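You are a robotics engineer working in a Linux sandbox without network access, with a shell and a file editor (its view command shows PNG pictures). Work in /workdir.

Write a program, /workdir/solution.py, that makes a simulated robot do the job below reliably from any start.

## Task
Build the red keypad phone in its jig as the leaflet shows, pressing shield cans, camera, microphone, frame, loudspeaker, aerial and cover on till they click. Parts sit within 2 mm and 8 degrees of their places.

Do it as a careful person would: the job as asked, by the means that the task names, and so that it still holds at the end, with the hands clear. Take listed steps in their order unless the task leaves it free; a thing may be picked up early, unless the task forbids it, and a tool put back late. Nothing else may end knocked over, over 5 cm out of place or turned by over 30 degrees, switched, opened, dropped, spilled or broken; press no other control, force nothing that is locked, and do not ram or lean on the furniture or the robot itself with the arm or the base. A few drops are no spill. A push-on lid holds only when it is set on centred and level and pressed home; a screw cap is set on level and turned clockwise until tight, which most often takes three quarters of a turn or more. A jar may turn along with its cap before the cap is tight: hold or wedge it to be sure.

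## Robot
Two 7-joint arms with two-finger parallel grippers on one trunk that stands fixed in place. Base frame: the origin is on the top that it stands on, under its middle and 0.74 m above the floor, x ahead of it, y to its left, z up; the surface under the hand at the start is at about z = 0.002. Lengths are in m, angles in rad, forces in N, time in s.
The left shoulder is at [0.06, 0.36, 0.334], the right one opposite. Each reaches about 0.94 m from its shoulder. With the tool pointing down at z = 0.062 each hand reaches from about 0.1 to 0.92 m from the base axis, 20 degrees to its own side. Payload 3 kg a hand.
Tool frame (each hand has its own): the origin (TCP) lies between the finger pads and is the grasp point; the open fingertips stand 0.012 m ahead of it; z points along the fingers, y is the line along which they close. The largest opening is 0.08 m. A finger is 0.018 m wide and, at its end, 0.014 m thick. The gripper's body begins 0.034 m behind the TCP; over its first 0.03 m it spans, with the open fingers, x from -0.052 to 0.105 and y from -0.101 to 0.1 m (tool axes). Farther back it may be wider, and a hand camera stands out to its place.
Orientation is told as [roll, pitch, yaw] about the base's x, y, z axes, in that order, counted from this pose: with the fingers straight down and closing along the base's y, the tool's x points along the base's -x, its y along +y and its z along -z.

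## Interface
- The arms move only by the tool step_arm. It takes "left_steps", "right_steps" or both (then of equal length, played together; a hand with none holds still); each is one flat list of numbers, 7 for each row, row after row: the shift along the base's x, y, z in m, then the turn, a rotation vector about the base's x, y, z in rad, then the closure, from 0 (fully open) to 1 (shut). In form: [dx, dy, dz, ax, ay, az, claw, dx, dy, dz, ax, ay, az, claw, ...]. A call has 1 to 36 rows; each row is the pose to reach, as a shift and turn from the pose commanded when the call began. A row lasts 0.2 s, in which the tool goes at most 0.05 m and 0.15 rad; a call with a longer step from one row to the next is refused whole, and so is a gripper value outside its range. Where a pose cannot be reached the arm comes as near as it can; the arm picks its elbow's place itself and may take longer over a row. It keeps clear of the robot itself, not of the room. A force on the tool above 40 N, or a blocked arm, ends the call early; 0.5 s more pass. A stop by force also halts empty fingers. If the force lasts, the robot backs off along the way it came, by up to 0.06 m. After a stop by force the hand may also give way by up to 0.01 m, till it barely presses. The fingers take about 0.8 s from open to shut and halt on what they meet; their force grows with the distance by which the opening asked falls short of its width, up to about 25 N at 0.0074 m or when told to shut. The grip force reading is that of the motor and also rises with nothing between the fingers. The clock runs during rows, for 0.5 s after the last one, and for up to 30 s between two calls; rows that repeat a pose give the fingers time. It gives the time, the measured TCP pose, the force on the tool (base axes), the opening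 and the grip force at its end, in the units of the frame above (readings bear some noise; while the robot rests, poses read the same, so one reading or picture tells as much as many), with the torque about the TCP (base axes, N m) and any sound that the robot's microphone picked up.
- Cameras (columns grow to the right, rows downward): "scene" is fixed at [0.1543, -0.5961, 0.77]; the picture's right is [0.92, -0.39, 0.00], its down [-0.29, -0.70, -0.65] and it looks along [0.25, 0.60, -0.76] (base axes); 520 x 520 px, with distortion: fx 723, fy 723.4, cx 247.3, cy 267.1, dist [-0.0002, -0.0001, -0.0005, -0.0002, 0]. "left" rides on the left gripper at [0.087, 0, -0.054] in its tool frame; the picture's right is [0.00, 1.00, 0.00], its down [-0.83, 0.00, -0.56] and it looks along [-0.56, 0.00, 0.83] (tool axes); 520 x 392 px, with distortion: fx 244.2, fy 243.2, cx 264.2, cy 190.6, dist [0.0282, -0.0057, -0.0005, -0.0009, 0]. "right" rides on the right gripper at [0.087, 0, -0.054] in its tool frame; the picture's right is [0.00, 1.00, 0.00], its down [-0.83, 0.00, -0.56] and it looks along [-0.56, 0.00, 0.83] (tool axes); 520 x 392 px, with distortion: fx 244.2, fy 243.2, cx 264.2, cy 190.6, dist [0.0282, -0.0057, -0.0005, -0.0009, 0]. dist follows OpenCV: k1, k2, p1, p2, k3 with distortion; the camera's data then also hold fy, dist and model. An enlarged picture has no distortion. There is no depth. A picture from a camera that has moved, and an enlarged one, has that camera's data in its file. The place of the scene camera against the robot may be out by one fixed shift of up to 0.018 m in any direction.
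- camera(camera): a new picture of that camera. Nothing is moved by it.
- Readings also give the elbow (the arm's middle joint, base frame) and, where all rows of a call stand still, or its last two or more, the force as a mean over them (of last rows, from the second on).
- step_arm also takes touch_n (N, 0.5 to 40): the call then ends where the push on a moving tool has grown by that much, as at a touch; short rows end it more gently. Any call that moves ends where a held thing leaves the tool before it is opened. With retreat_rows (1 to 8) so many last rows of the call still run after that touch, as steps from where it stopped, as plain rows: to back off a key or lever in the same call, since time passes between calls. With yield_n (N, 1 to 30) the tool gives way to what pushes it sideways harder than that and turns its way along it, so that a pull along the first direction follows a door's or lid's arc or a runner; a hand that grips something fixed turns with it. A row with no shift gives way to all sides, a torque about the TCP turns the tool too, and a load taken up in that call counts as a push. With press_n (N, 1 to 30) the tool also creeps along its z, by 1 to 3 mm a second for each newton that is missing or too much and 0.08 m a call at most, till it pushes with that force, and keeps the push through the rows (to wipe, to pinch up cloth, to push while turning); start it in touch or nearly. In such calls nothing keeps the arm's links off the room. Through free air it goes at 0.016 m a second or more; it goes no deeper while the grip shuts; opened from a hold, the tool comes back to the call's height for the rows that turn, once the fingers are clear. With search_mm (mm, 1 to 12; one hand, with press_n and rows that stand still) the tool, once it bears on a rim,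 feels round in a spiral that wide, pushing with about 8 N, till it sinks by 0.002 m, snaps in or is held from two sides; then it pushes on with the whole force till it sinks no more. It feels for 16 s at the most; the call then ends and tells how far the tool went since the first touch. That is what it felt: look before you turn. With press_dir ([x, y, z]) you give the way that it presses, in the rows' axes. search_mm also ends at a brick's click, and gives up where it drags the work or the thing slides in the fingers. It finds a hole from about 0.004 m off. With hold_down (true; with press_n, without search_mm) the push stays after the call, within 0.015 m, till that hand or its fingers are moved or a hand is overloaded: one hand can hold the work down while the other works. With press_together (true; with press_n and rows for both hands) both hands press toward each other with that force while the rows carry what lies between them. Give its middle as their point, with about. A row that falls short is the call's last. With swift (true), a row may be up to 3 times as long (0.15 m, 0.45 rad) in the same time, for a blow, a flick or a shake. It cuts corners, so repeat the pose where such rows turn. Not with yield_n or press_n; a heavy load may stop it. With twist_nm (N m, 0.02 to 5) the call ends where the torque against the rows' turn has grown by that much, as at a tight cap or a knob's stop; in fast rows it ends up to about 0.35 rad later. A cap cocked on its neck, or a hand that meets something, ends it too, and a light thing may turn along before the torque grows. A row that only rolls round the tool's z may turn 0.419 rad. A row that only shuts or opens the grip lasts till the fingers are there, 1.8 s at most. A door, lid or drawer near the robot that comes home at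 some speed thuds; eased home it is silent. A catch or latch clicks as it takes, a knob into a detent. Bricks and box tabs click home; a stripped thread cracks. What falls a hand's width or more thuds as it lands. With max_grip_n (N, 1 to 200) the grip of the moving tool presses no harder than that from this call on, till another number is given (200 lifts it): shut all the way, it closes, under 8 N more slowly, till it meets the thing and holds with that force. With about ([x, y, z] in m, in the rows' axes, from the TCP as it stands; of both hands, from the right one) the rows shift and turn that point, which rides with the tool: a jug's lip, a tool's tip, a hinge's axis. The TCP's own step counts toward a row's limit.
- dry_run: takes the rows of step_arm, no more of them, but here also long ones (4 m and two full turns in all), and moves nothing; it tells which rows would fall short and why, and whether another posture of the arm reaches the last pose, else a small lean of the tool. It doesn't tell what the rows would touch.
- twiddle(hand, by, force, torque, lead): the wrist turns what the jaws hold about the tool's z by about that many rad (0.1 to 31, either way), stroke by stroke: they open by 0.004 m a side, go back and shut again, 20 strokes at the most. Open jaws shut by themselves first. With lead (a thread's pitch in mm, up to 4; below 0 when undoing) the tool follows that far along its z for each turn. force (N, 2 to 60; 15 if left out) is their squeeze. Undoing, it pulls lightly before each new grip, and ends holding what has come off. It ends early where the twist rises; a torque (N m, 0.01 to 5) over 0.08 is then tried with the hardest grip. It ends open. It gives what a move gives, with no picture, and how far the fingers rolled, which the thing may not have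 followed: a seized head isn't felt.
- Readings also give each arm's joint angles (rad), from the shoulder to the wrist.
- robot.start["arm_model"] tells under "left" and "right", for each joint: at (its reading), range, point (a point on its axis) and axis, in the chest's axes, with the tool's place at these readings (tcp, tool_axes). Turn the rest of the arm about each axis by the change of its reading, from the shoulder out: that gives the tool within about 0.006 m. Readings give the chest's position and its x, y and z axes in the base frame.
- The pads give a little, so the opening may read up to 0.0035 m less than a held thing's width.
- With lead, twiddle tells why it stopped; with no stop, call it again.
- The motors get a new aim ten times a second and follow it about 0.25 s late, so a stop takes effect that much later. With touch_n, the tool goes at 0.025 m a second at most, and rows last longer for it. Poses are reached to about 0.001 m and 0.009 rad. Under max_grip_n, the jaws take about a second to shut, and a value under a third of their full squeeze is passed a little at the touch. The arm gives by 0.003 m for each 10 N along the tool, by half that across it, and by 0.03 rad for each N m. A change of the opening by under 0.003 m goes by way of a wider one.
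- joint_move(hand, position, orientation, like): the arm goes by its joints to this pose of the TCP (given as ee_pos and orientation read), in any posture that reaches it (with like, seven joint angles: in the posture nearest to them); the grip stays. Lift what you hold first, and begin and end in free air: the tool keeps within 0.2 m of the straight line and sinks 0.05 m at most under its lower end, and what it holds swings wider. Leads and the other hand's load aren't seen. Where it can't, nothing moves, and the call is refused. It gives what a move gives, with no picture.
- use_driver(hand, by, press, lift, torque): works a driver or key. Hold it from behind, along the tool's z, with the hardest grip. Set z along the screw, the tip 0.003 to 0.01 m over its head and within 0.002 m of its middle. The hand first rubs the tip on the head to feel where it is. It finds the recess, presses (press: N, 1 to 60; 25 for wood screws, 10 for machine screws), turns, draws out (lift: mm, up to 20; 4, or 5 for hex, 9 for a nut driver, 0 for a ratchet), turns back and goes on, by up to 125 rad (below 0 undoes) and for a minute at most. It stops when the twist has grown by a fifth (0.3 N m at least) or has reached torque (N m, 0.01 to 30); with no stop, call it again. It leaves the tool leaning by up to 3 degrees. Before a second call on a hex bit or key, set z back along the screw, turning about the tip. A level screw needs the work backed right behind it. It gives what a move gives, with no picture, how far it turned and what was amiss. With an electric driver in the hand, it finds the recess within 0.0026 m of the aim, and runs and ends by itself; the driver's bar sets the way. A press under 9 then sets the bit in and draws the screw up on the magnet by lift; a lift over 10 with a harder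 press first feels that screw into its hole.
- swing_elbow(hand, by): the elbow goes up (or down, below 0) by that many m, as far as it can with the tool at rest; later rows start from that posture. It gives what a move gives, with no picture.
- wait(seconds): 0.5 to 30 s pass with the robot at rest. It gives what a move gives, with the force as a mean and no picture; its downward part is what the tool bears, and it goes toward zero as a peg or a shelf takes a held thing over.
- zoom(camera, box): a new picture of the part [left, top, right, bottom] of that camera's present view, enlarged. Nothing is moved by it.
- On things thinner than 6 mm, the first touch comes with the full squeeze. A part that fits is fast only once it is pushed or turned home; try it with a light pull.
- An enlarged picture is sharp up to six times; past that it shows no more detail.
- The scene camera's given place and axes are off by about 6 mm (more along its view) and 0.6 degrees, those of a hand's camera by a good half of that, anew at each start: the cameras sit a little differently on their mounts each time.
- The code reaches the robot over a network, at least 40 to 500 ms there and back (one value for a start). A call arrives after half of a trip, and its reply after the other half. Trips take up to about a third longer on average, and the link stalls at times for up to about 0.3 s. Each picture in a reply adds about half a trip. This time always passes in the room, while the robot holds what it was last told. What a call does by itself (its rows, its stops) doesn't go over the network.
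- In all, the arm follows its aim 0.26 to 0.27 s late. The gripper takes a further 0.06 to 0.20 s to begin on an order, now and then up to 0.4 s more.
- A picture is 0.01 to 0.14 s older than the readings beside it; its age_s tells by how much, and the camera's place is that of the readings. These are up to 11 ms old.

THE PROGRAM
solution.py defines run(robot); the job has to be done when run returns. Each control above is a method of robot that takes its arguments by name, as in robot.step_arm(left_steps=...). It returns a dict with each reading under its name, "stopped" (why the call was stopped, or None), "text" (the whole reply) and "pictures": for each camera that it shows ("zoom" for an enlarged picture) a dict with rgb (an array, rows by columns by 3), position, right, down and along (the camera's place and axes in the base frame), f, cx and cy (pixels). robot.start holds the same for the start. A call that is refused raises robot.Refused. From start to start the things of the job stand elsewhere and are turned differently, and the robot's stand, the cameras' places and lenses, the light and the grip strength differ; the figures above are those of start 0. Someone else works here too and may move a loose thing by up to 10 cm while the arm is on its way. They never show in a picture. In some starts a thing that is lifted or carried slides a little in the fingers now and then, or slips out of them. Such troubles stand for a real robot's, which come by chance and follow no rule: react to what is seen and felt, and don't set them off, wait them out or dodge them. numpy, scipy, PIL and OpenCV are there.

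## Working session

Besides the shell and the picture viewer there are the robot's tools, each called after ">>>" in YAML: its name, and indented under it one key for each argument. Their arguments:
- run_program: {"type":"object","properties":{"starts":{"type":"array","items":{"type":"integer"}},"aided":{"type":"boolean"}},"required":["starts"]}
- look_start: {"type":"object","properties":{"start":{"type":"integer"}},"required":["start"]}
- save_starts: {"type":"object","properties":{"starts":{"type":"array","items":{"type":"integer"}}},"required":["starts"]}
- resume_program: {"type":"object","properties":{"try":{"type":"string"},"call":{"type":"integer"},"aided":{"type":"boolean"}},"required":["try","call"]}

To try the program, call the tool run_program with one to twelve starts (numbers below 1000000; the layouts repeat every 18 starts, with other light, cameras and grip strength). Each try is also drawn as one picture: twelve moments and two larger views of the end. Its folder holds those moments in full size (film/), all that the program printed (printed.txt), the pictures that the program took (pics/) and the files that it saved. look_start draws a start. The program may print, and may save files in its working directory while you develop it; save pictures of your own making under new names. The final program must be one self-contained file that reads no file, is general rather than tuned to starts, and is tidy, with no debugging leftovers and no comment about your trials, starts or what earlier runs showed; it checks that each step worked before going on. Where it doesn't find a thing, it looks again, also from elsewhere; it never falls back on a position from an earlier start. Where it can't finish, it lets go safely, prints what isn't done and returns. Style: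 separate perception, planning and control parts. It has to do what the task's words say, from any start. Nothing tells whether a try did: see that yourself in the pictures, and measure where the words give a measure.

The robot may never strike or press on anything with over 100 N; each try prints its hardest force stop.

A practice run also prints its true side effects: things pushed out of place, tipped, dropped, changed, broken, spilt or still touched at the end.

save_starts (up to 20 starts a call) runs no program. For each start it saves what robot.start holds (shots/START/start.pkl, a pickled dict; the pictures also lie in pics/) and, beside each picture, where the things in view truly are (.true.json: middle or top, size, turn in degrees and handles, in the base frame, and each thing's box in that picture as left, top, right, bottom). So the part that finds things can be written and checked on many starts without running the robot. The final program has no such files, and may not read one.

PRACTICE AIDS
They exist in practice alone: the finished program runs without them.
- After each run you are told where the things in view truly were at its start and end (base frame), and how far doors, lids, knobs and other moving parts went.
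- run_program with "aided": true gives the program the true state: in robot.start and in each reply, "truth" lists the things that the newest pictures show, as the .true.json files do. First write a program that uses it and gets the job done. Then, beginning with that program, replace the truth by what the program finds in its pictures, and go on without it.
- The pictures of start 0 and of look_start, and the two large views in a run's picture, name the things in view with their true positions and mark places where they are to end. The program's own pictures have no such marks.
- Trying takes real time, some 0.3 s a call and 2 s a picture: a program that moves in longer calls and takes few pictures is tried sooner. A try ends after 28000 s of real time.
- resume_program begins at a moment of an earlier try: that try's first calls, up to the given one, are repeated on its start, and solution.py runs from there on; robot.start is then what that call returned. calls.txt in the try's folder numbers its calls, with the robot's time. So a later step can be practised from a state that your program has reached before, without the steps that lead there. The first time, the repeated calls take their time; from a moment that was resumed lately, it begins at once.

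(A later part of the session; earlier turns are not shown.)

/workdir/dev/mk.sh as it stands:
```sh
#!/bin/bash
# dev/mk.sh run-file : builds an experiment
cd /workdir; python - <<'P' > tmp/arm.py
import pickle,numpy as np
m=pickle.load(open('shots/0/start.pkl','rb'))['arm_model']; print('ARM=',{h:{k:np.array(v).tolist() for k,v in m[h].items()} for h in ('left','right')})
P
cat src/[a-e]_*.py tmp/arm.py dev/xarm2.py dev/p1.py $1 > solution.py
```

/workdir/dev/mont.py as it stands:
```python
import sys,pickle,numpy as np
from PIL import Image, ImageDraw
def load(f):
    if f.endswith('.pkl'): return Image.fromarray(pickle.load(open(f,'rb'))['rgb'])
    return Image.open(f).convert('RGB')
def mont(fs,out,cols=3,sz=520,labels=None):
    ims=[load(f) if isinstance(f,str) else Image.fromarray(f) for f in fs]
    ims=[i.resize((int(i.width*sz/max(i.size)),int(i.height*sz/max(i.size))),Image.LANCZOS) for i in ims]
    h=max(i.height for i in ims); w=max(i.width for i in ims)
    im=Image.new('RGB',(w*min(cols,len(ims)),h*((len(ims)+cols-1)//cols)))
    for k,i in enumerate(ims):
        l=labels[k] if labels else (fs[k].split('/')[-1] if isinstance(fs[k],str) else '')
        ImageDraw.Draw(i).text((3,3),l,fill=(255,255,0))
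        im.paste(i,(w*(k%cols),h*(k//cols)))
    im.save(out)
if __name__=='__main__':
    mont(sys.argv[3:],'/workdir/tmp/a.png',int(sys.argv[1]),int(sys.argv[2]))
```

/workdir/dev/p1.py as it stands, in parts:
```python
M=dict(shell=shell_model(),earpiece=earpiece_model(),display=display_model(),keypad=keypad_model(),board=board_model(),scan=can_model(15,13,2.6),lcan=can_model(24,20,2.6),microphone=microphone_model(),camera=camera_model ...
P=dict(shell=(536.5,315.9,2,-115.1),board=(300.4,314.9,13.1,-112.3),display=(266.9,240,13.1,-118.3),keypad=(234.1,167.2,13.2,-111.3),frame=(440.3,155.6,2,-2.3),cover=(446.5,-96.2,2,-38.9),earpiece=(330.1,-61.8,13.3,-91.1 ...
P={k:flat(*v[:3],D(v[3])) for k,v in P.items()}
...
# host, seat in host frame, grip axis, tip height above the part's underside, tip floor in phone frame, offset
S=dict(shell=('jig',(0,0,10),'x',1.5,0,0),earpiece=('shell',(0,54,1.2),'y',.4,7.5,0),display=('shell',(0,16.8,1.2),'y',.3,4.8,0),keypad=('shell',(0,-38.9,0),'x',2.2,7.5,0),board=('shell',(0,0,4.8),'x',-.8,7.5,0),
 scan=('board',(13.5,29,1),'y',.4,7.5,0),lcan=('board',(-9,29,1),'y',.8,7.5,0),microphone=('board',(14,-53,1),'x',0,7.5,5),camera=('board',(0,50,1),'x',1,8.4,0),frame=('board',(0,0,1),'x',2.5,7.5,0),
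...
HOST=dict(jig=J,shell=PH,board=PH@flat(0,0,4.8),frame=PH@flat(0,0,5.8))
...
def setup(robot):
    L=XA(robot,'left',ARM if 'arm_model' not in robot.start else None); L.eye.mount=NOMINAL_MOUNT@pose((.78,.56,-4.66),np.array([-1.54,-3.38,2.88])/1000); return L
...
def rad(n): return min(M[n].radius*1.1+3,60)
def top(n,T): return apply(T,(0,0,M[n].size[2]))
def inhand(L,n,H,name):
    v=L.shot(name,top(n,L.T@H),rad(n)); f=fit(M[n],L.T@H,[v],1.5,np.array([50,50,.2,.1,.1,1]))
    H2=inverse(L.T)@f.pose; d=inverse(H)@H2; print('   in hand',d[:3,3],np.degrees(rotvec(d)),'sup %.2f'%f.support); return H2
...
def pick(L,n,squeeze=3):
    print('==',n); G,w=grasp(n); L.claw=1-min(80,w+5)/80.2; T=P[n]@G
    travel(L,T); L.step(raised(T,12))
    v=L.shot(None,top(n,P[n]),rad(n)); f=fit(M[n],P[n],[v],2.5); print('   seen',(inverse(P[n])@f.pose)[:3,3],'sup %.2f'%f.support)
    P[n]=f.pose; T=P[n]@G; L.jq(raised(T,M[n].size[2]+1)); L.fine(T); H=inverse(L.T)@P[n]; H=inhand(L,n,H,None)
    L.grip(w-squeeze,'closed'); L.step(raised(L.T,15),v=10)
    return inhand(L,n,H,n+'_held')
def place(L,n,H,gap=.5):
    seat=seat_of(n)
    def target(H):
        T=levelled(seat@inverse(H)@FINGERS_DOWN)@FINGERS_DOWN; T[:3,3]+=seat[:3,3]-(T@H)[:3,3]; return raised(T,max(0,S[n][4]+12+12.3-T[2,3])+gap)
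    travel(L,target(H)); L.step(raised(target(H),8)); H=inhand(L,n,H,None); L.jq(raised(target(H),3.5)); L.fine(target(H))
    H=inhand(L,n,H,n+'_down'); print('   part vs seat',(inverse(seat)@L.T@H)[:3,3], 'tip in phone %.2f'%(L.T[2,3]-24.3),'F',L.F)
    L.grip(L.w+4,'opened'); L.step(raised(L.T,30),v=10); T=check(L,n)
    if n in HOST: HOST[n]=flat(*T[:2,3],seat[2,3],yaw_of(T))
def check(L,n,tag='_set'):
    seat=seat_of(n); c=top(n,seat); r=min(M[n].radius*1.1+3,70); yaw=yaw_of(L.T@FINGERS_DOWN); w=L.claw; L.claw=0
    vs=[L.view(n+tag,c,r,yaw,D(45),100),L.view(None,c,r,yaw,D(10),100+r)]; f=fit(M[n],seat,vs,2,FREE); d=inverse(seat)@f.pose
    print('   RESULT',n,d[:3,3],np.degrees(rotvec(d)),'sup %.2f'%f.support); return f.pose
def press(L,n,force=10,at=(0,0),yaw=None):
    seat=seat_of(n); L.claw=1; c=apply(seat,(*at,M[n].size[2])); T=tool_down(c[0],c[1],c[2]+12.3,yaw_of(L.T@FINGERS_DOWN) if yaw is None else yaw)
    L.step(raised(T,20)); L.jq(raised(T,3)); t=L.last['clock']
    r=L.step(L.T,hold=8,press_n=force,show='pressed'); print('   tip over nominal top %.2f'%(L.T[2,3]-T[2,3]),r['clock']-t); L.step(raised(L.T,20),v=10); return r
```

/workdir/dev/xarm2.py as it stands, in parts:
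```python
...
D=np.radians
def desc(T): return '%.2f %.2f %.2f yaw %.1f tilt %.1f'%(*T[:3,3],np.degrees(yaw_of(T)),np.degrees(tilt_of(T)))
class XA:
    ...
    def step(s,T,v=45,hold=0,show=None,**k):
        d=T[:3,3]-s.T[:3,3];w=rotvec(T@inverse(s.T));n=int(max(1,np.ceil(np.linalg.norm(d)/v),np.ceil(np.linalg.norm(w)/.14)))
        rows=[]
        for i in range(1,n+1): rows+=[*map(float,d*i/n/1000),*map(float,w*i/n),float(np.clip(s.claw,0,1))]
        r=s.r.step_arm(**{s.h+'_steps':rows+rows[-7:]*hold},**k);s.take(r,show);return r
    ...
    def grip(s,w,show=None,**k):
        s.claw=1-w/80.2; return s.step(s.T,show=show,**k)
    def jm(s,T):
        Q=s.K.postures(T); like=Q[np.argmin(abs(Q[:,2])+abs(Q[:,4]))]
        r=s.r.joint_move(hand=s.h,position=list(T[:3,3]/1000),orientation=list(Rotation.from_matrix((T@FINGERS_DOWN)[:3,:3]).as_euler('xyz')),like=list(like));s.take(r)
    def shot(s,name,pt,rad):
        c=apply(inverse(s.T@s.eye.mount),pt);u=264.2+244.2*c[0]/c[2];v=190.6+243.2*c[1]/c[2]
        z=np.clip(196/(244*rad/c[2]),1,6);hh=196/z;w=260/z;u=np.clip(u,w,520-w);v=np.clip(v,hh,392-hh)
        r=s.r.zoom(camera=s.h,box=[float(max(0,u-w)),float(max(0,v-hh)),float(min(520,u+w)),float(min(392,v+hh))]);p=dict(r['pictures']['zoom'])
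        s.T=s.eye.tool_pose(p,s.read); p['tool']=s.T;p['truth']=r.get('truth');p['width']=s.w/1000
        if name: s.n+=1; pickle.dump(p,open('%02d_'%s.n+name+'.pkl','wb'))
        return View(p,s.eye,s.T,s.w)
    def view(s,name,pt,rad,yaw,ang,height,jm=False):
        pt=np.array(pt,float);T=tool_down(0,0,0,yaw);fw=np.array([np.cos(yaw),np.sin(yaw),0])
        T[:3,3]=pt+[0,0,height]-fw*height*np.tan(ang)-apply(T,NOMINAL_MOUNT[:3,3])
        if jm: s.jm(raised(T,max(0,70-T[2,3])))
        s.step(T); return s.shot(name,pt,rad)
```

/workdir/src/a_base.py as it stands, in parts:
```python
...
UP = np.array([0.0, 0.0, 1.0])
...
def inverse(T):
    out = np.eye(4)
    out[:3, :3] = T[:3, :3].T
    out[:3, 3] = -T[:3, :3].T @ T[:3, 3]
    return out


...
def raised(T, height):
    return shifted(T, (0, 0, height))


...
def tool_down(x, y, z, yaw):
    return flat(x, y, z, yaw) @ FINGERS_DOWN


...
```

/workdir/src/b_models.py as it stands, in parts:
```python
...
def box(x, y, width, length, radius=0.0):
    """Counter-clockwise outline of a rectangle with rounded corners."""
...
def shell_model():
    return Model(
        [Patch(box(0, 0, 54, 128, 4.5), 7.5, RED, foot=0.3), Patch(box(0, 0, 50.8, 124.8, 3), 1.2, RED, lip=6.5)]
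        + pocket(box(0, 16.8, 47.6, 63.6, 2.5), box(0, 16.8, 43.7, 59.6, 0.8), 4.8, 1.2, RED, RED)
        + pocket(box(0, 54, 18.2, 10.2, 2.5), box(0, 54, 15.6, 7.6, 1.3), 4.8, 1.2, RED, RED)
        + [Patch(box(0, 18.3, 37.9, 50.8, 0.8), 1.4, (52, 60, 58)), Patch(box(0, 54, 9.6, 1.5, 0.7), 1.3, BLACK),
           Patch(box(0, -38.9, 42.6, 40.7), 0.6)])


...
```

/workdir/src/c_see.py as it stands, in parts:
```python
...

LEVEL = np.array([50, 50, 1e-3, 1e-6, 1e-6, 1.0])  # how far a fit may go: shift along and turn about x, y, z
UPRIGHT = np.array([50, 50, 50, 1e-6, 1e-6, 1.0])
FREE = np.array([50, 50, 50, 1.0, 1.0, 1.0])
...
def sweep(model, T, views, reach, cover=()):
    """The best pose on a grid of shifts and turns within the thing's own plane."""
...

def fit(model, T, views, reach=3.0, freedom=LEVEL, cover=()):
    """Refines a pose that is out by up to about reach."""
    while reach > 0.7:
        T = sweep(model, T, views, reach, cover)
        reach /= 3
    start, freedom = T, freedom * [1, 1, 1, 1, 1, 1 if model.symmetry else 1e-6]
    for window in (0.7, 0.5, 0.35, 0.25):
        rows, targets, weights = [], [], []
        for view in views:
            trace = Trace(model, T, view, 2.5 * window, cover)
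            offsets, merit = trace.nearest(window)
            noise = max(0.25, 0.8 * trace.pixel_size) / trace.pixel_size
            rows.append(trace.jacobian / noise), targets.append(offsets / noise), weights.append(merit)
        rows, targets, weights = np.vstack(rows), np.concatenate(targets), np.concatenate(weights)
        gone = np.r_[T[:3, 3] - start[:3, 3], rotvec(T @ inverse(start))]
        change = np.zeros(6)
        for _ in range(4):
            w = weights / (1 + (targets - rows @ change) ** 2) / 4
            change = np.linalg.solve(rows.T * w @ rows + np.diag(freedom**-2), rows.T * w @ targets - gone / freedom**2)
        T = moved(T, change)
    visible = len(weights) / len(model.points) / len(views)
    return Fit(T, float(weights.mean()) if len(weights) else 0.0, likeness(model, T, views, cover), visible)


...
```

View /workdir/tmp/a.png

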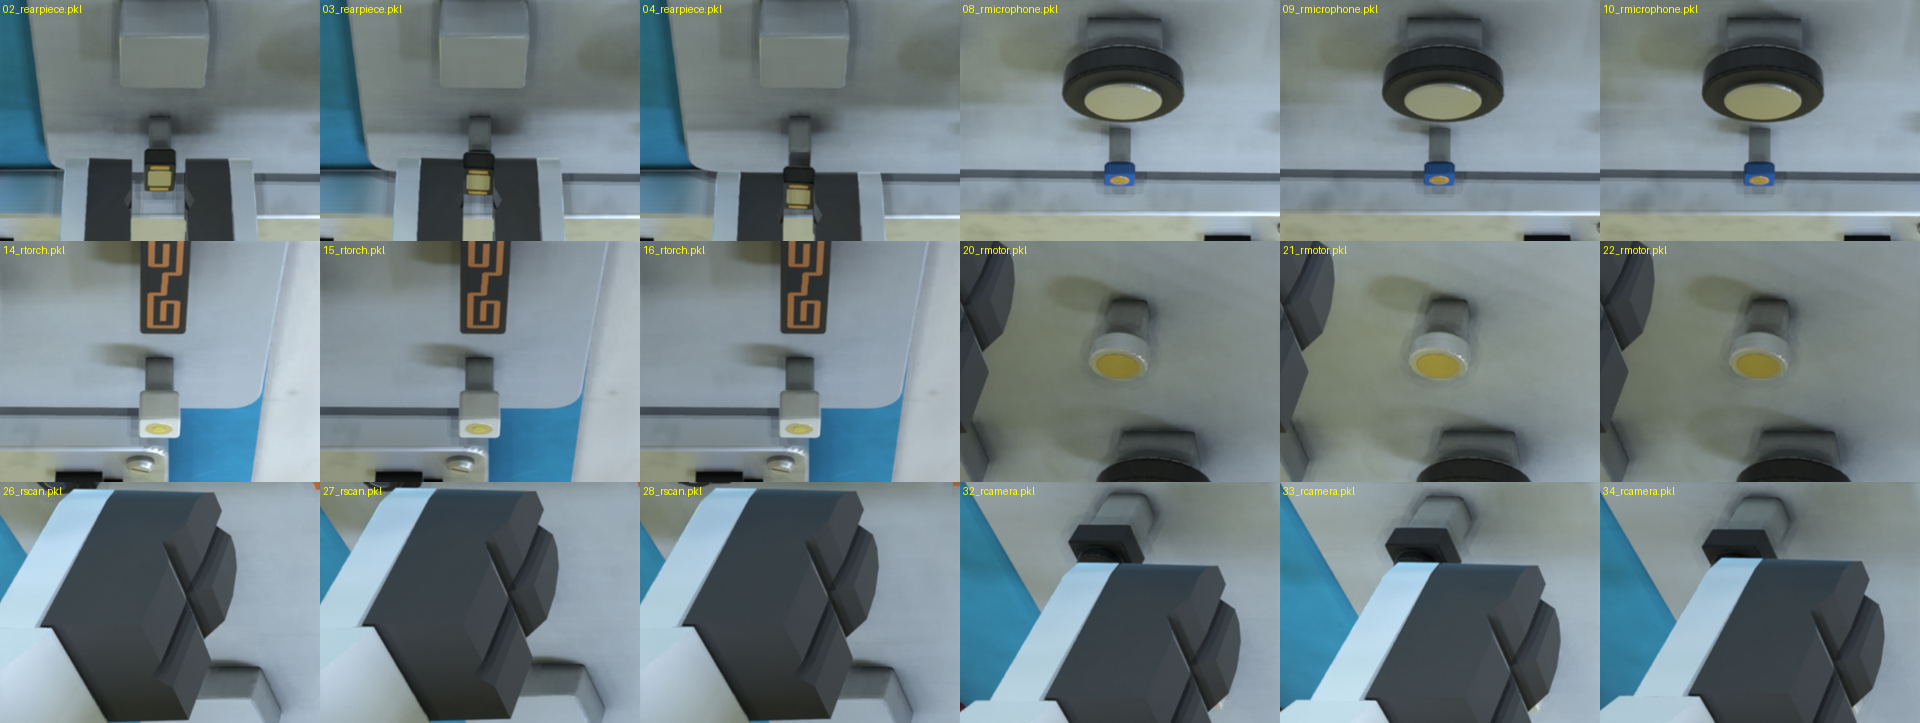

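```bash
cd /workdir
python - <<'E'
s=open('/workdir/src/b_models.py').read()
def rep(a,b):
    global s
    assert a in s,a
    s=s.replace(a,b)
rep("box(0, 16.8, 47.6, 63.6, 2.5), box(0, 16.8, 43.7, 59.6, 0.8)","box(0, 17.1, 47.6, 63.6, 2.5), box(0, 17.1, 43.7, 59.6, 0.8)")
rep("box(0, 54, 18.2, 10.2, 2.5), box(0, 54, 15.6, 7.6, 1.3)","box(0, 54.3, 18.2, 10.2, 2.5), box(0, 54.3, 15.6, 7.6, 1.3)")
rep("box(0, 18.3, 37.9","box(0, 18.6, 37.9");rep("box(0, 54, 9.6","box(0, 54.3, 9.6");rep("box(0, -38.9, 42.6","box(0, -38.6, 42.6")
open('/workdir/src/b_models.py','w').write(s)
s=open('/workdir/src/c_see.py').read()
rep('''def fit(model, T, views, reach=3.0, freedom=LEVEL, cover=()):
    """Refines a pose that is out by up to about reach."""
    while reach > 0.7:
        T = sweep(model, T, views, reach, cover)
        reach /= 3
    start, freedom = T, freedom * [1, 1, 1, 1, 1, 1 if model.symmetry else 1e-6]
''','''def fit(model, T, views, reach=3.0, freedom=LEVEL, cover=(), axes=np.eye(4)):
    """Refines a pose that is out by up to about reach. The freedom is given along the axes."""
    start, spin = T, np.kron(np.eye(2), axes[:3, :3])
    stiffness = spin @ np.diag((freedom * [1, 1, 1, 1, 1, 1 if model.symmetry else 1e-3]) ** -2) @ spin.T
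    while reach > 0.7:
        T = sweep(model, T, views, reach, cover)
        reach /= 3
''')
rep("rows.T * w @ rows + np.diag(freedom**-2), rows.T * w @ targets - gone / freedom**2)","rows.T * w @ rows + stiffness, rows.T * w @ targets - stiffness @ gone)")
rep("LEVEL = np.array([50, 50, 1e-3, 1e-6, 1e-6, 1.0])","LEVEL = np.array([50, 50, 1e-3, 1e-5, 1e-5, 1.0])");rep("[50, 50, 50, 1e-6, 1e-6, 1.0]","[50, 50, 50, 1e-5, 1e-5, 1.0]")
open('/workdir/src/c_see.py','w').write(s)
s=open('/workdir/dev/p1.py').read()
rep("np.array([50,50,.2,.1,.1,1]))","np.array([.2,1,3,.1,.1,.3]),axes=L.T)")
rep("earpiece=('shell',(0,54,1.2),'y',.4,7.5,0),display=('shell',(0,16.8,1.2),'y',.3,4.8,0),keypad=('shell',(0,-38.9,0),'x',2.2,","earpiece=('shell',(0,54.3,1.2),'x',.6,4.8,-4.8),display=('shell',(0,17.1,1.2),'y',.7,4.8,0),keypad=('shell',(0,-38.5,0),'x',2.7,")
rep("'x',-.8,7.5,0)","'x',-.5,7.5,0)")
rep("H=inverse(L.T)@P[n]; H=inhand(L,n,H,None)","H=inverse(L.T)@fit(M[n],P[n],[L.shot(None,top(n,P[n]),rad(n))],1).pose; print('   in tool',H[:3,3])")
rep("L.grip(w-squeeze,'closed')","L.grip(max(w-squeeze,4.3),'closed')")
rep("L.step(raised(target(H),8)); H=inhand(L,n,H,None); L.jq","L.step(raised(target(H),8)); L.jq")
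rep("L.view(None,c,r,yaw,D(10),100+r)","L.view(n+tag+'2',c,r,yaw,D(10),100+r)")
rep("fit(M[n],seat,vs,2,FREE)","max((fit(M[n],raised(seat,z),vs,2,FREE) for z in (0,1.5,3)),key=lambda f:f.score)")
open('/workdir/dev/p1.py','w').write(s)
E
cat > tmp/r.py <<'E'
def run(robot):
    R=XA(robot,'right');L=setup(robot)
    R.jm(tool_down(380,-560,330,0)); L.jm(tool_down(400,200,200,0))
    for n in ('shell','earpiece','display','keypad','board','scan'):
        place(L,n,pick(L,n))
    print({k:desc(v) for k,v in HOST.items()})
    print(press(L,'scan',10)['text'][-300:]); check(L,'scan')
E
dev/mk.sh tmp/r.py
```

```text
(no output)
```

>>> run_program:
  starts: [0]
  aided: true

```text
start 0: the program ran to its end; ended at 144 s after 181 calls; force stops 0; side effects: none; picture: runs/017_start0/film.png
truly, at the start (base frame, m): front shell middle [0.536, 0.316, 0.006], turned -115.0 degrees; keypad middle [0.234, 0.167, 0.015], turned -111.0 degrees; display middle [0.267, 0.24, 0.015], turned -118.0 degrees; earpiece middle [0.33, -0.062, 0.015], turned -91.0 degrees; circuit board middle [0.3, 0.315, 0.015], turned -112.0 degrees; vibration motor middle [0.282, -0.153, 0.015], turned -91.0 degrees; earphone jack middle [0.281, -0.197, 0.016], turned -91.0 degrees; torch module middle [0.236, -0.058, 0.016], turned -91.0 degrees; sim card middle [0.233, -0.184, 0.013], turned -91.0 degrees; phone battery middle [0.421, -0.309, 0.006], turned 176.0 degrees; large shield can middle [0.353, -0.278, 0.003], turned -134.0 degrees; small shield can middle [0.328, -0.156, 0.012], turned -91.0 degrees; phone camera middle [0.327, -0.198, 0.016], turned -91.0 degrees; microphone middle [0.284, -0.057, 0.014], turned -91.0 degrees; inner frame middle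 [0.44, 0.156, 0.005], turned -2.0 degrees; round loudspeaker middle [0.283, -0.103, 0.016], turned -91.0 degrees
truly, at the end (base frame, m): front shell middle [0.315, 0.02, 0.016], turned -90.0 degrees; circuit board middle [0.315, 0.02, 0.019], turned -90.0 degrees; vibration motor middle [0.282, -0.153, 0.015], turned -91.0 degrees; earphone jack middle [0.281, -0.197, 0.016], turned -91.0 degrees; torch module middle [0.236, -0.058, 0.016], turned -91.0 degrees; sim card middle [0.233, -0.184, 0.013], turned -91.0 degrees; phone battery middle [0.421, -0.309, 0.006], turned 176.0 degrees; large shield can middle [0.353, -0.278, 0.003], turned -134.0 degrees; small shield can middle [0.344, 0.006, 0.02], turned -90.0 degrees; phone camera middle [0.327, -0.198, 0.016], turned -91.0 degrees; microphone middle [0.284, -0.057, 0.014], turned -91.0 degrees; inner frame middle [0.44, 0.156, 0.005], turned -2.0 degrees; round loudspeaker middle [0.283, -0.103, 0.016], turned -91.0 degrees; aerial middle [0.235, -0.12, 0.015], turned -91.0 degrees; back cover middle [0.447, -0.096, 0.008], turned -39.0 degrees; small parts mat middle [0.283, -0.127, 0.008], turned -91.0 degrees
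 w 62.40 g 0.0
   RESULT display [-0.07 -0.11  1.14] [ 0.09 -0.06  0.57] sup 0.86
== keypad
   seen [0.08 0.01 0.  ] sup 0.87
   fine 1 [-0.12  0.07 -0.2 ] [ 0.15 -0.11 -0.07]
   in tool [ 0.03  0.13 14.8 ]
   closed   tip 16.00 xy [234.  167.1] F [ 0.4 -0.2 -0.6] w 49.30 g 9.3
   in hand [ 0.01  0.08 -0.06] [ 0.13 -0.26 -0.18] sup 0.81
   fine 1 [-0.29  0.08 -0.29] [-0.05  0.01  0.03]
   in hand [-0.02 -0.    0.04] [0.11 0.05 0.05] sup 0.92
   part vs seat [-0.09 -0.3   5.19] tip in phone 7.70 F [ 0.5  0.4 -0.4]
   opened   tip 19.90 xy [276.5  19.9] F [ 0.2  0.2 -0.5] w 53.20 g 0.2
   RESULT keypad [ 0.22 -0.31  0.11] [ 0.08 -0.25  0.11] sup 0.91
== board
   seen [-0.1   0.13  0.  ] sup 0.89
   fine 1 [-0.31 -0.13  0.29] [-0.07  0.05  0.04]
   in tool [-0.08  0.25 12.09]
   closed   tip 13.00 xy [300.2 314.9] F [-0.4  0.4  0.5] w 49.50 g 7.8
   in hand [0.13 0.1  0.08] [-0.02 -0.55 -0.  ] sup 0.87
   fine 1 [-0.23 -0.33  0.15] [ 0.14 -0.01 -0.03]
   in hand [-0.01 -0.01  0.1 ] [-0.02  0.14 -0.03] sup 0.84
   part vs seat [ 0.3  -0.25  3.73] tip in phone 8.14 F [ 0.5  0.7 -0.8]
   opened   tip 20.60 xy [315.   19.6] F [-0.3 -0.6 -0.5] w 53.60 g 0.0
   RESULT board [-0.57 -0.4   0.27] [ 0.04 -0.01  0.16] sup 0.85
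== scan
   seen [0.1  0.16 0.  ] sup 0.91
   fine 2 [ 0.13  0.11 -0.3 ] [-0.23 -0.15  0.09]
   in tool [ 0.06 -0.01 12.4 ]
   closed   tip 11.60 xy [ 328.4 -156. ] F [-0.7  0.6  0. ] w 12.60 g 7.7
   in hand [0.01 0.32 0.34] [ 3.3  -0.05 -0.19] sup 0.86
   fine 4 [-0.19 -0.03  0.31] [-0.03 -0.21  0.19]
   in hand [0.01 0.01 0.01] [ 0.45 -0.06  0.29] sup 0.95
   part vs seat [ 0.04 -0.04  2.76] tip in phone 8.31 F [-0.5  0.2  2.6]
   opened   tip 20.80 xy [343.3   7. ] F [-0.3  0.5  1.4] w 17.10 g 0.0
   RESULT scan [ 0.39 -0.18  1.45] [-0.57 -0.53 -0.1 ] sup 0.92
{'jig': '315.07 19.81 2.00 yaw -89.9 tilt 0.0', 'shell': '315.30 19.80 12.00 yaw -90.0 tilt 0.0', 'board': '314.89 20.37 16.80 yaw -89.9 tilt 0.0', 'frame': '315.07 19.81 17.80 yaw -89.9 tilt 0.0'}
   pressed  {'heard': 'snap'} tip 20.80 xy [344.5   6.6] F [-0.9  1.1  8.6] w 0.00 g 17.7
   tip over nominal top 0.10 2.299999999999983
0.1
right_joint angles: [-0.569, -0.524, 0.009, 2.594, 0.007, 1.075, -0.569]
right_elbow: [-0.0121, -0.3109, 0.6491]
left joints allow a turn about the tool's z of: [3.84, -3.491]
chest position: [0.0001, 0.0, 0.3342]
chest axes: [[1.0, 0.0, 0.0001], [0.0, 1.0, 0.0], [-0.0001, 0.0, 1.0]]
heard: snap
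   RESULT scan [0.66 0.56 0.38] [-0.41 -0.69 -0.18] sup 0.78
```

```bash
cd /workdir && head -36 runs/017_start0/printed.txt;  python dev/mont.py 6 320 $(ls runs/017_start0/[0-9]*.pkl | grep -v shell)
```

```text
== shell
   seen [-0.09  0.03  0.  ] sup 0.83
   fine 1 [ 0.1  -0.19  0.09] [0.21 0.07 0.19]
   in tool [ 0.61  0.03 13.89]
   closed   tip 3.90 xy [536.6 315.9] F [-0.7 -0.1  0. ] w 53.30 g 6.9
   in hand [-0.1   0.11  0.04] [-0.09 -0.26  0.01] sup 0.80
   fine 4 [-0.02  0.08  0.15] [-0.13 -0.11 -0.06]
   in hand [-0.01 -0.12 -0.01] [-0.33  0.27 -0.06] sup 0.81
   part vs seat [-0.05 -0.09  0.61] tip in phone 2.17 F [ 0.8 -0.7 -0.1]
   opened   tip 14.20 xy [315.7  19.8] F [-0.3  0.9 -0.2] w 57.60 g 0.0
   RESULT shell [ 0.01  0.23 -0.16] [ 0.1   0.12 -0.14] sup 0.80
== earpiece
   seen [-0.06  0.23 -0.  ] sup 0.92
   fine 2 [0.3  0.14 0.28] [-0.08  0.17 -0.02]
   in tool [-4.46  0.05 13.16]
   closed   tip 14.60 xy [325.9 -61.6] F [ 0.4 -0.5 -0.1] w 14.40 g 7.8
   in hand [-0.14  0.01  0.99] [-0.12 -0.98 -0.01] sup 0.90
   fine 1 [ 0.1   0.04 -0.15] [ 0.09 -0.14 -0.05]
   in hand [-0.01  0.01 -0.01] [ 0.2  -0.18 -0.15] sup 0.86
   part vs seat [-0.05  0.16  4.09] tip in phone 5.16 F [ 1.1 -0.6  0.7]
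   opened   tip 17.60 xy [365.3  19.6] F [ 0.3 -0.5  0.1] w 18.40 g 0.1
   RESULT earpiece [0.04 0.03 0.71] [ 0.6  -0.82 -0.75] sup 0.74
== display
   seen [ 0.41 -0.07  0.  ] sup 0.79
   fine 2 [ 0.19 -0.31  0.23] [-0.04  0.04 -0.08]
   in tool [ 0.21 -0.46 13.23]
   closed   tip 14.40 xy [267.1 239.6] F [0.8 0.2 0. ] w 58.20 g 7.4
   in hand [-0.01  0.62  1.39] [ 2.72 -0.49  0.  ] sup 0.75
   fine 1 [ 0.03  0.09 -0.19] [ 0.15 -0.01 -0.27]
   in hand [-0.04 -0.03  0.11] [-0.22  0.03  0.05] sup 0.83
   part vs seat [-0.17  0.01  4.47] tip in phone 5.11 F [ 0.3  0.5 -0.4]
   opened   tip 17.30 xy [332.1  19.7] F [-0.5  0.7 -0.3] w 62.40 g 0.0
   RESULT display [-0.07 -0.11  1.14] [ 0.09 -0.06  0.57] sup 0.86
== keypad
   seen [0.08 0.01 0.  ] sup 0.87
   fine 1 [-0.12  0.07 -0.2 ] [ 0.15 -0.11 -0.07]
```

View /workdir/tmp/a.png

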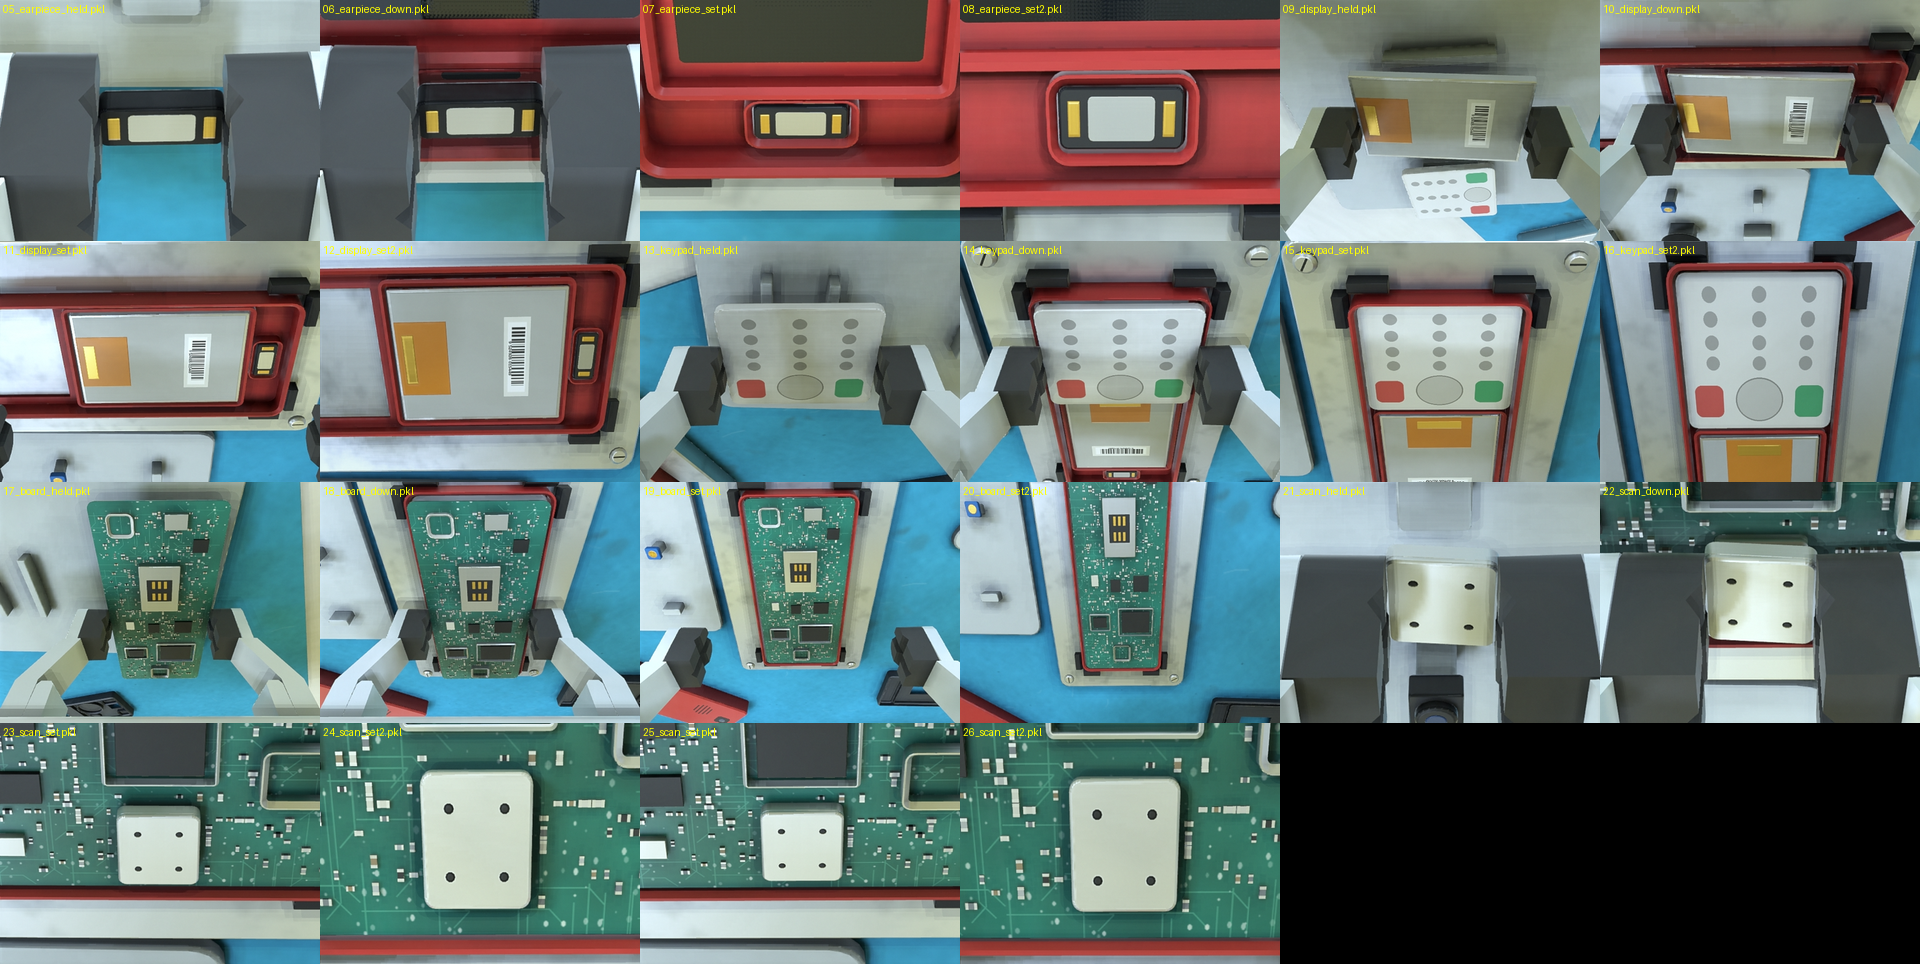

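```bash
cd /workdir && ls && ls src dev && wc -l src/* dev/*
```

```text
dev
pics
runs
shots
solution.py
src
start0
tmp
dev:
cal0.py
cal1.py
cal2.py
k0.py
lib.py
m0.py
m1.py
meas.py
mk.sh
mont.py
o1.py
o2.py
ortho0.py
p1.py
t2.py
tomo.py
xarm.py
xarm2.py
xlib.py

src:
a_base.py
b_models.py
c_see.py
e_kin.py
   91 src/a_base.py
  235 src/b_models.py
  209 src/c_see.py
   95 src/e_kin.py
   43 dev/cal0.py
   18 dev/cal1.py
   45 dev/cal2.py
   15 dev/k0.py
   21 dev/lib.py
   15 dev/m0.py
   24 dev/m1.py
   30 dev/meas.py
    7 dev/mk.sh
   17 dev/mont.py
    6 dev/o1.py
   10 dev/o2.py
   16 dev/ortho0.py
   48 dev/p1.py
    7 dev/t2.py
   28 dev/tomo.py
   34 dev/xarm.py
   47 dev/xarm2.py
   47 dev/xlib.py
 1108 total
```

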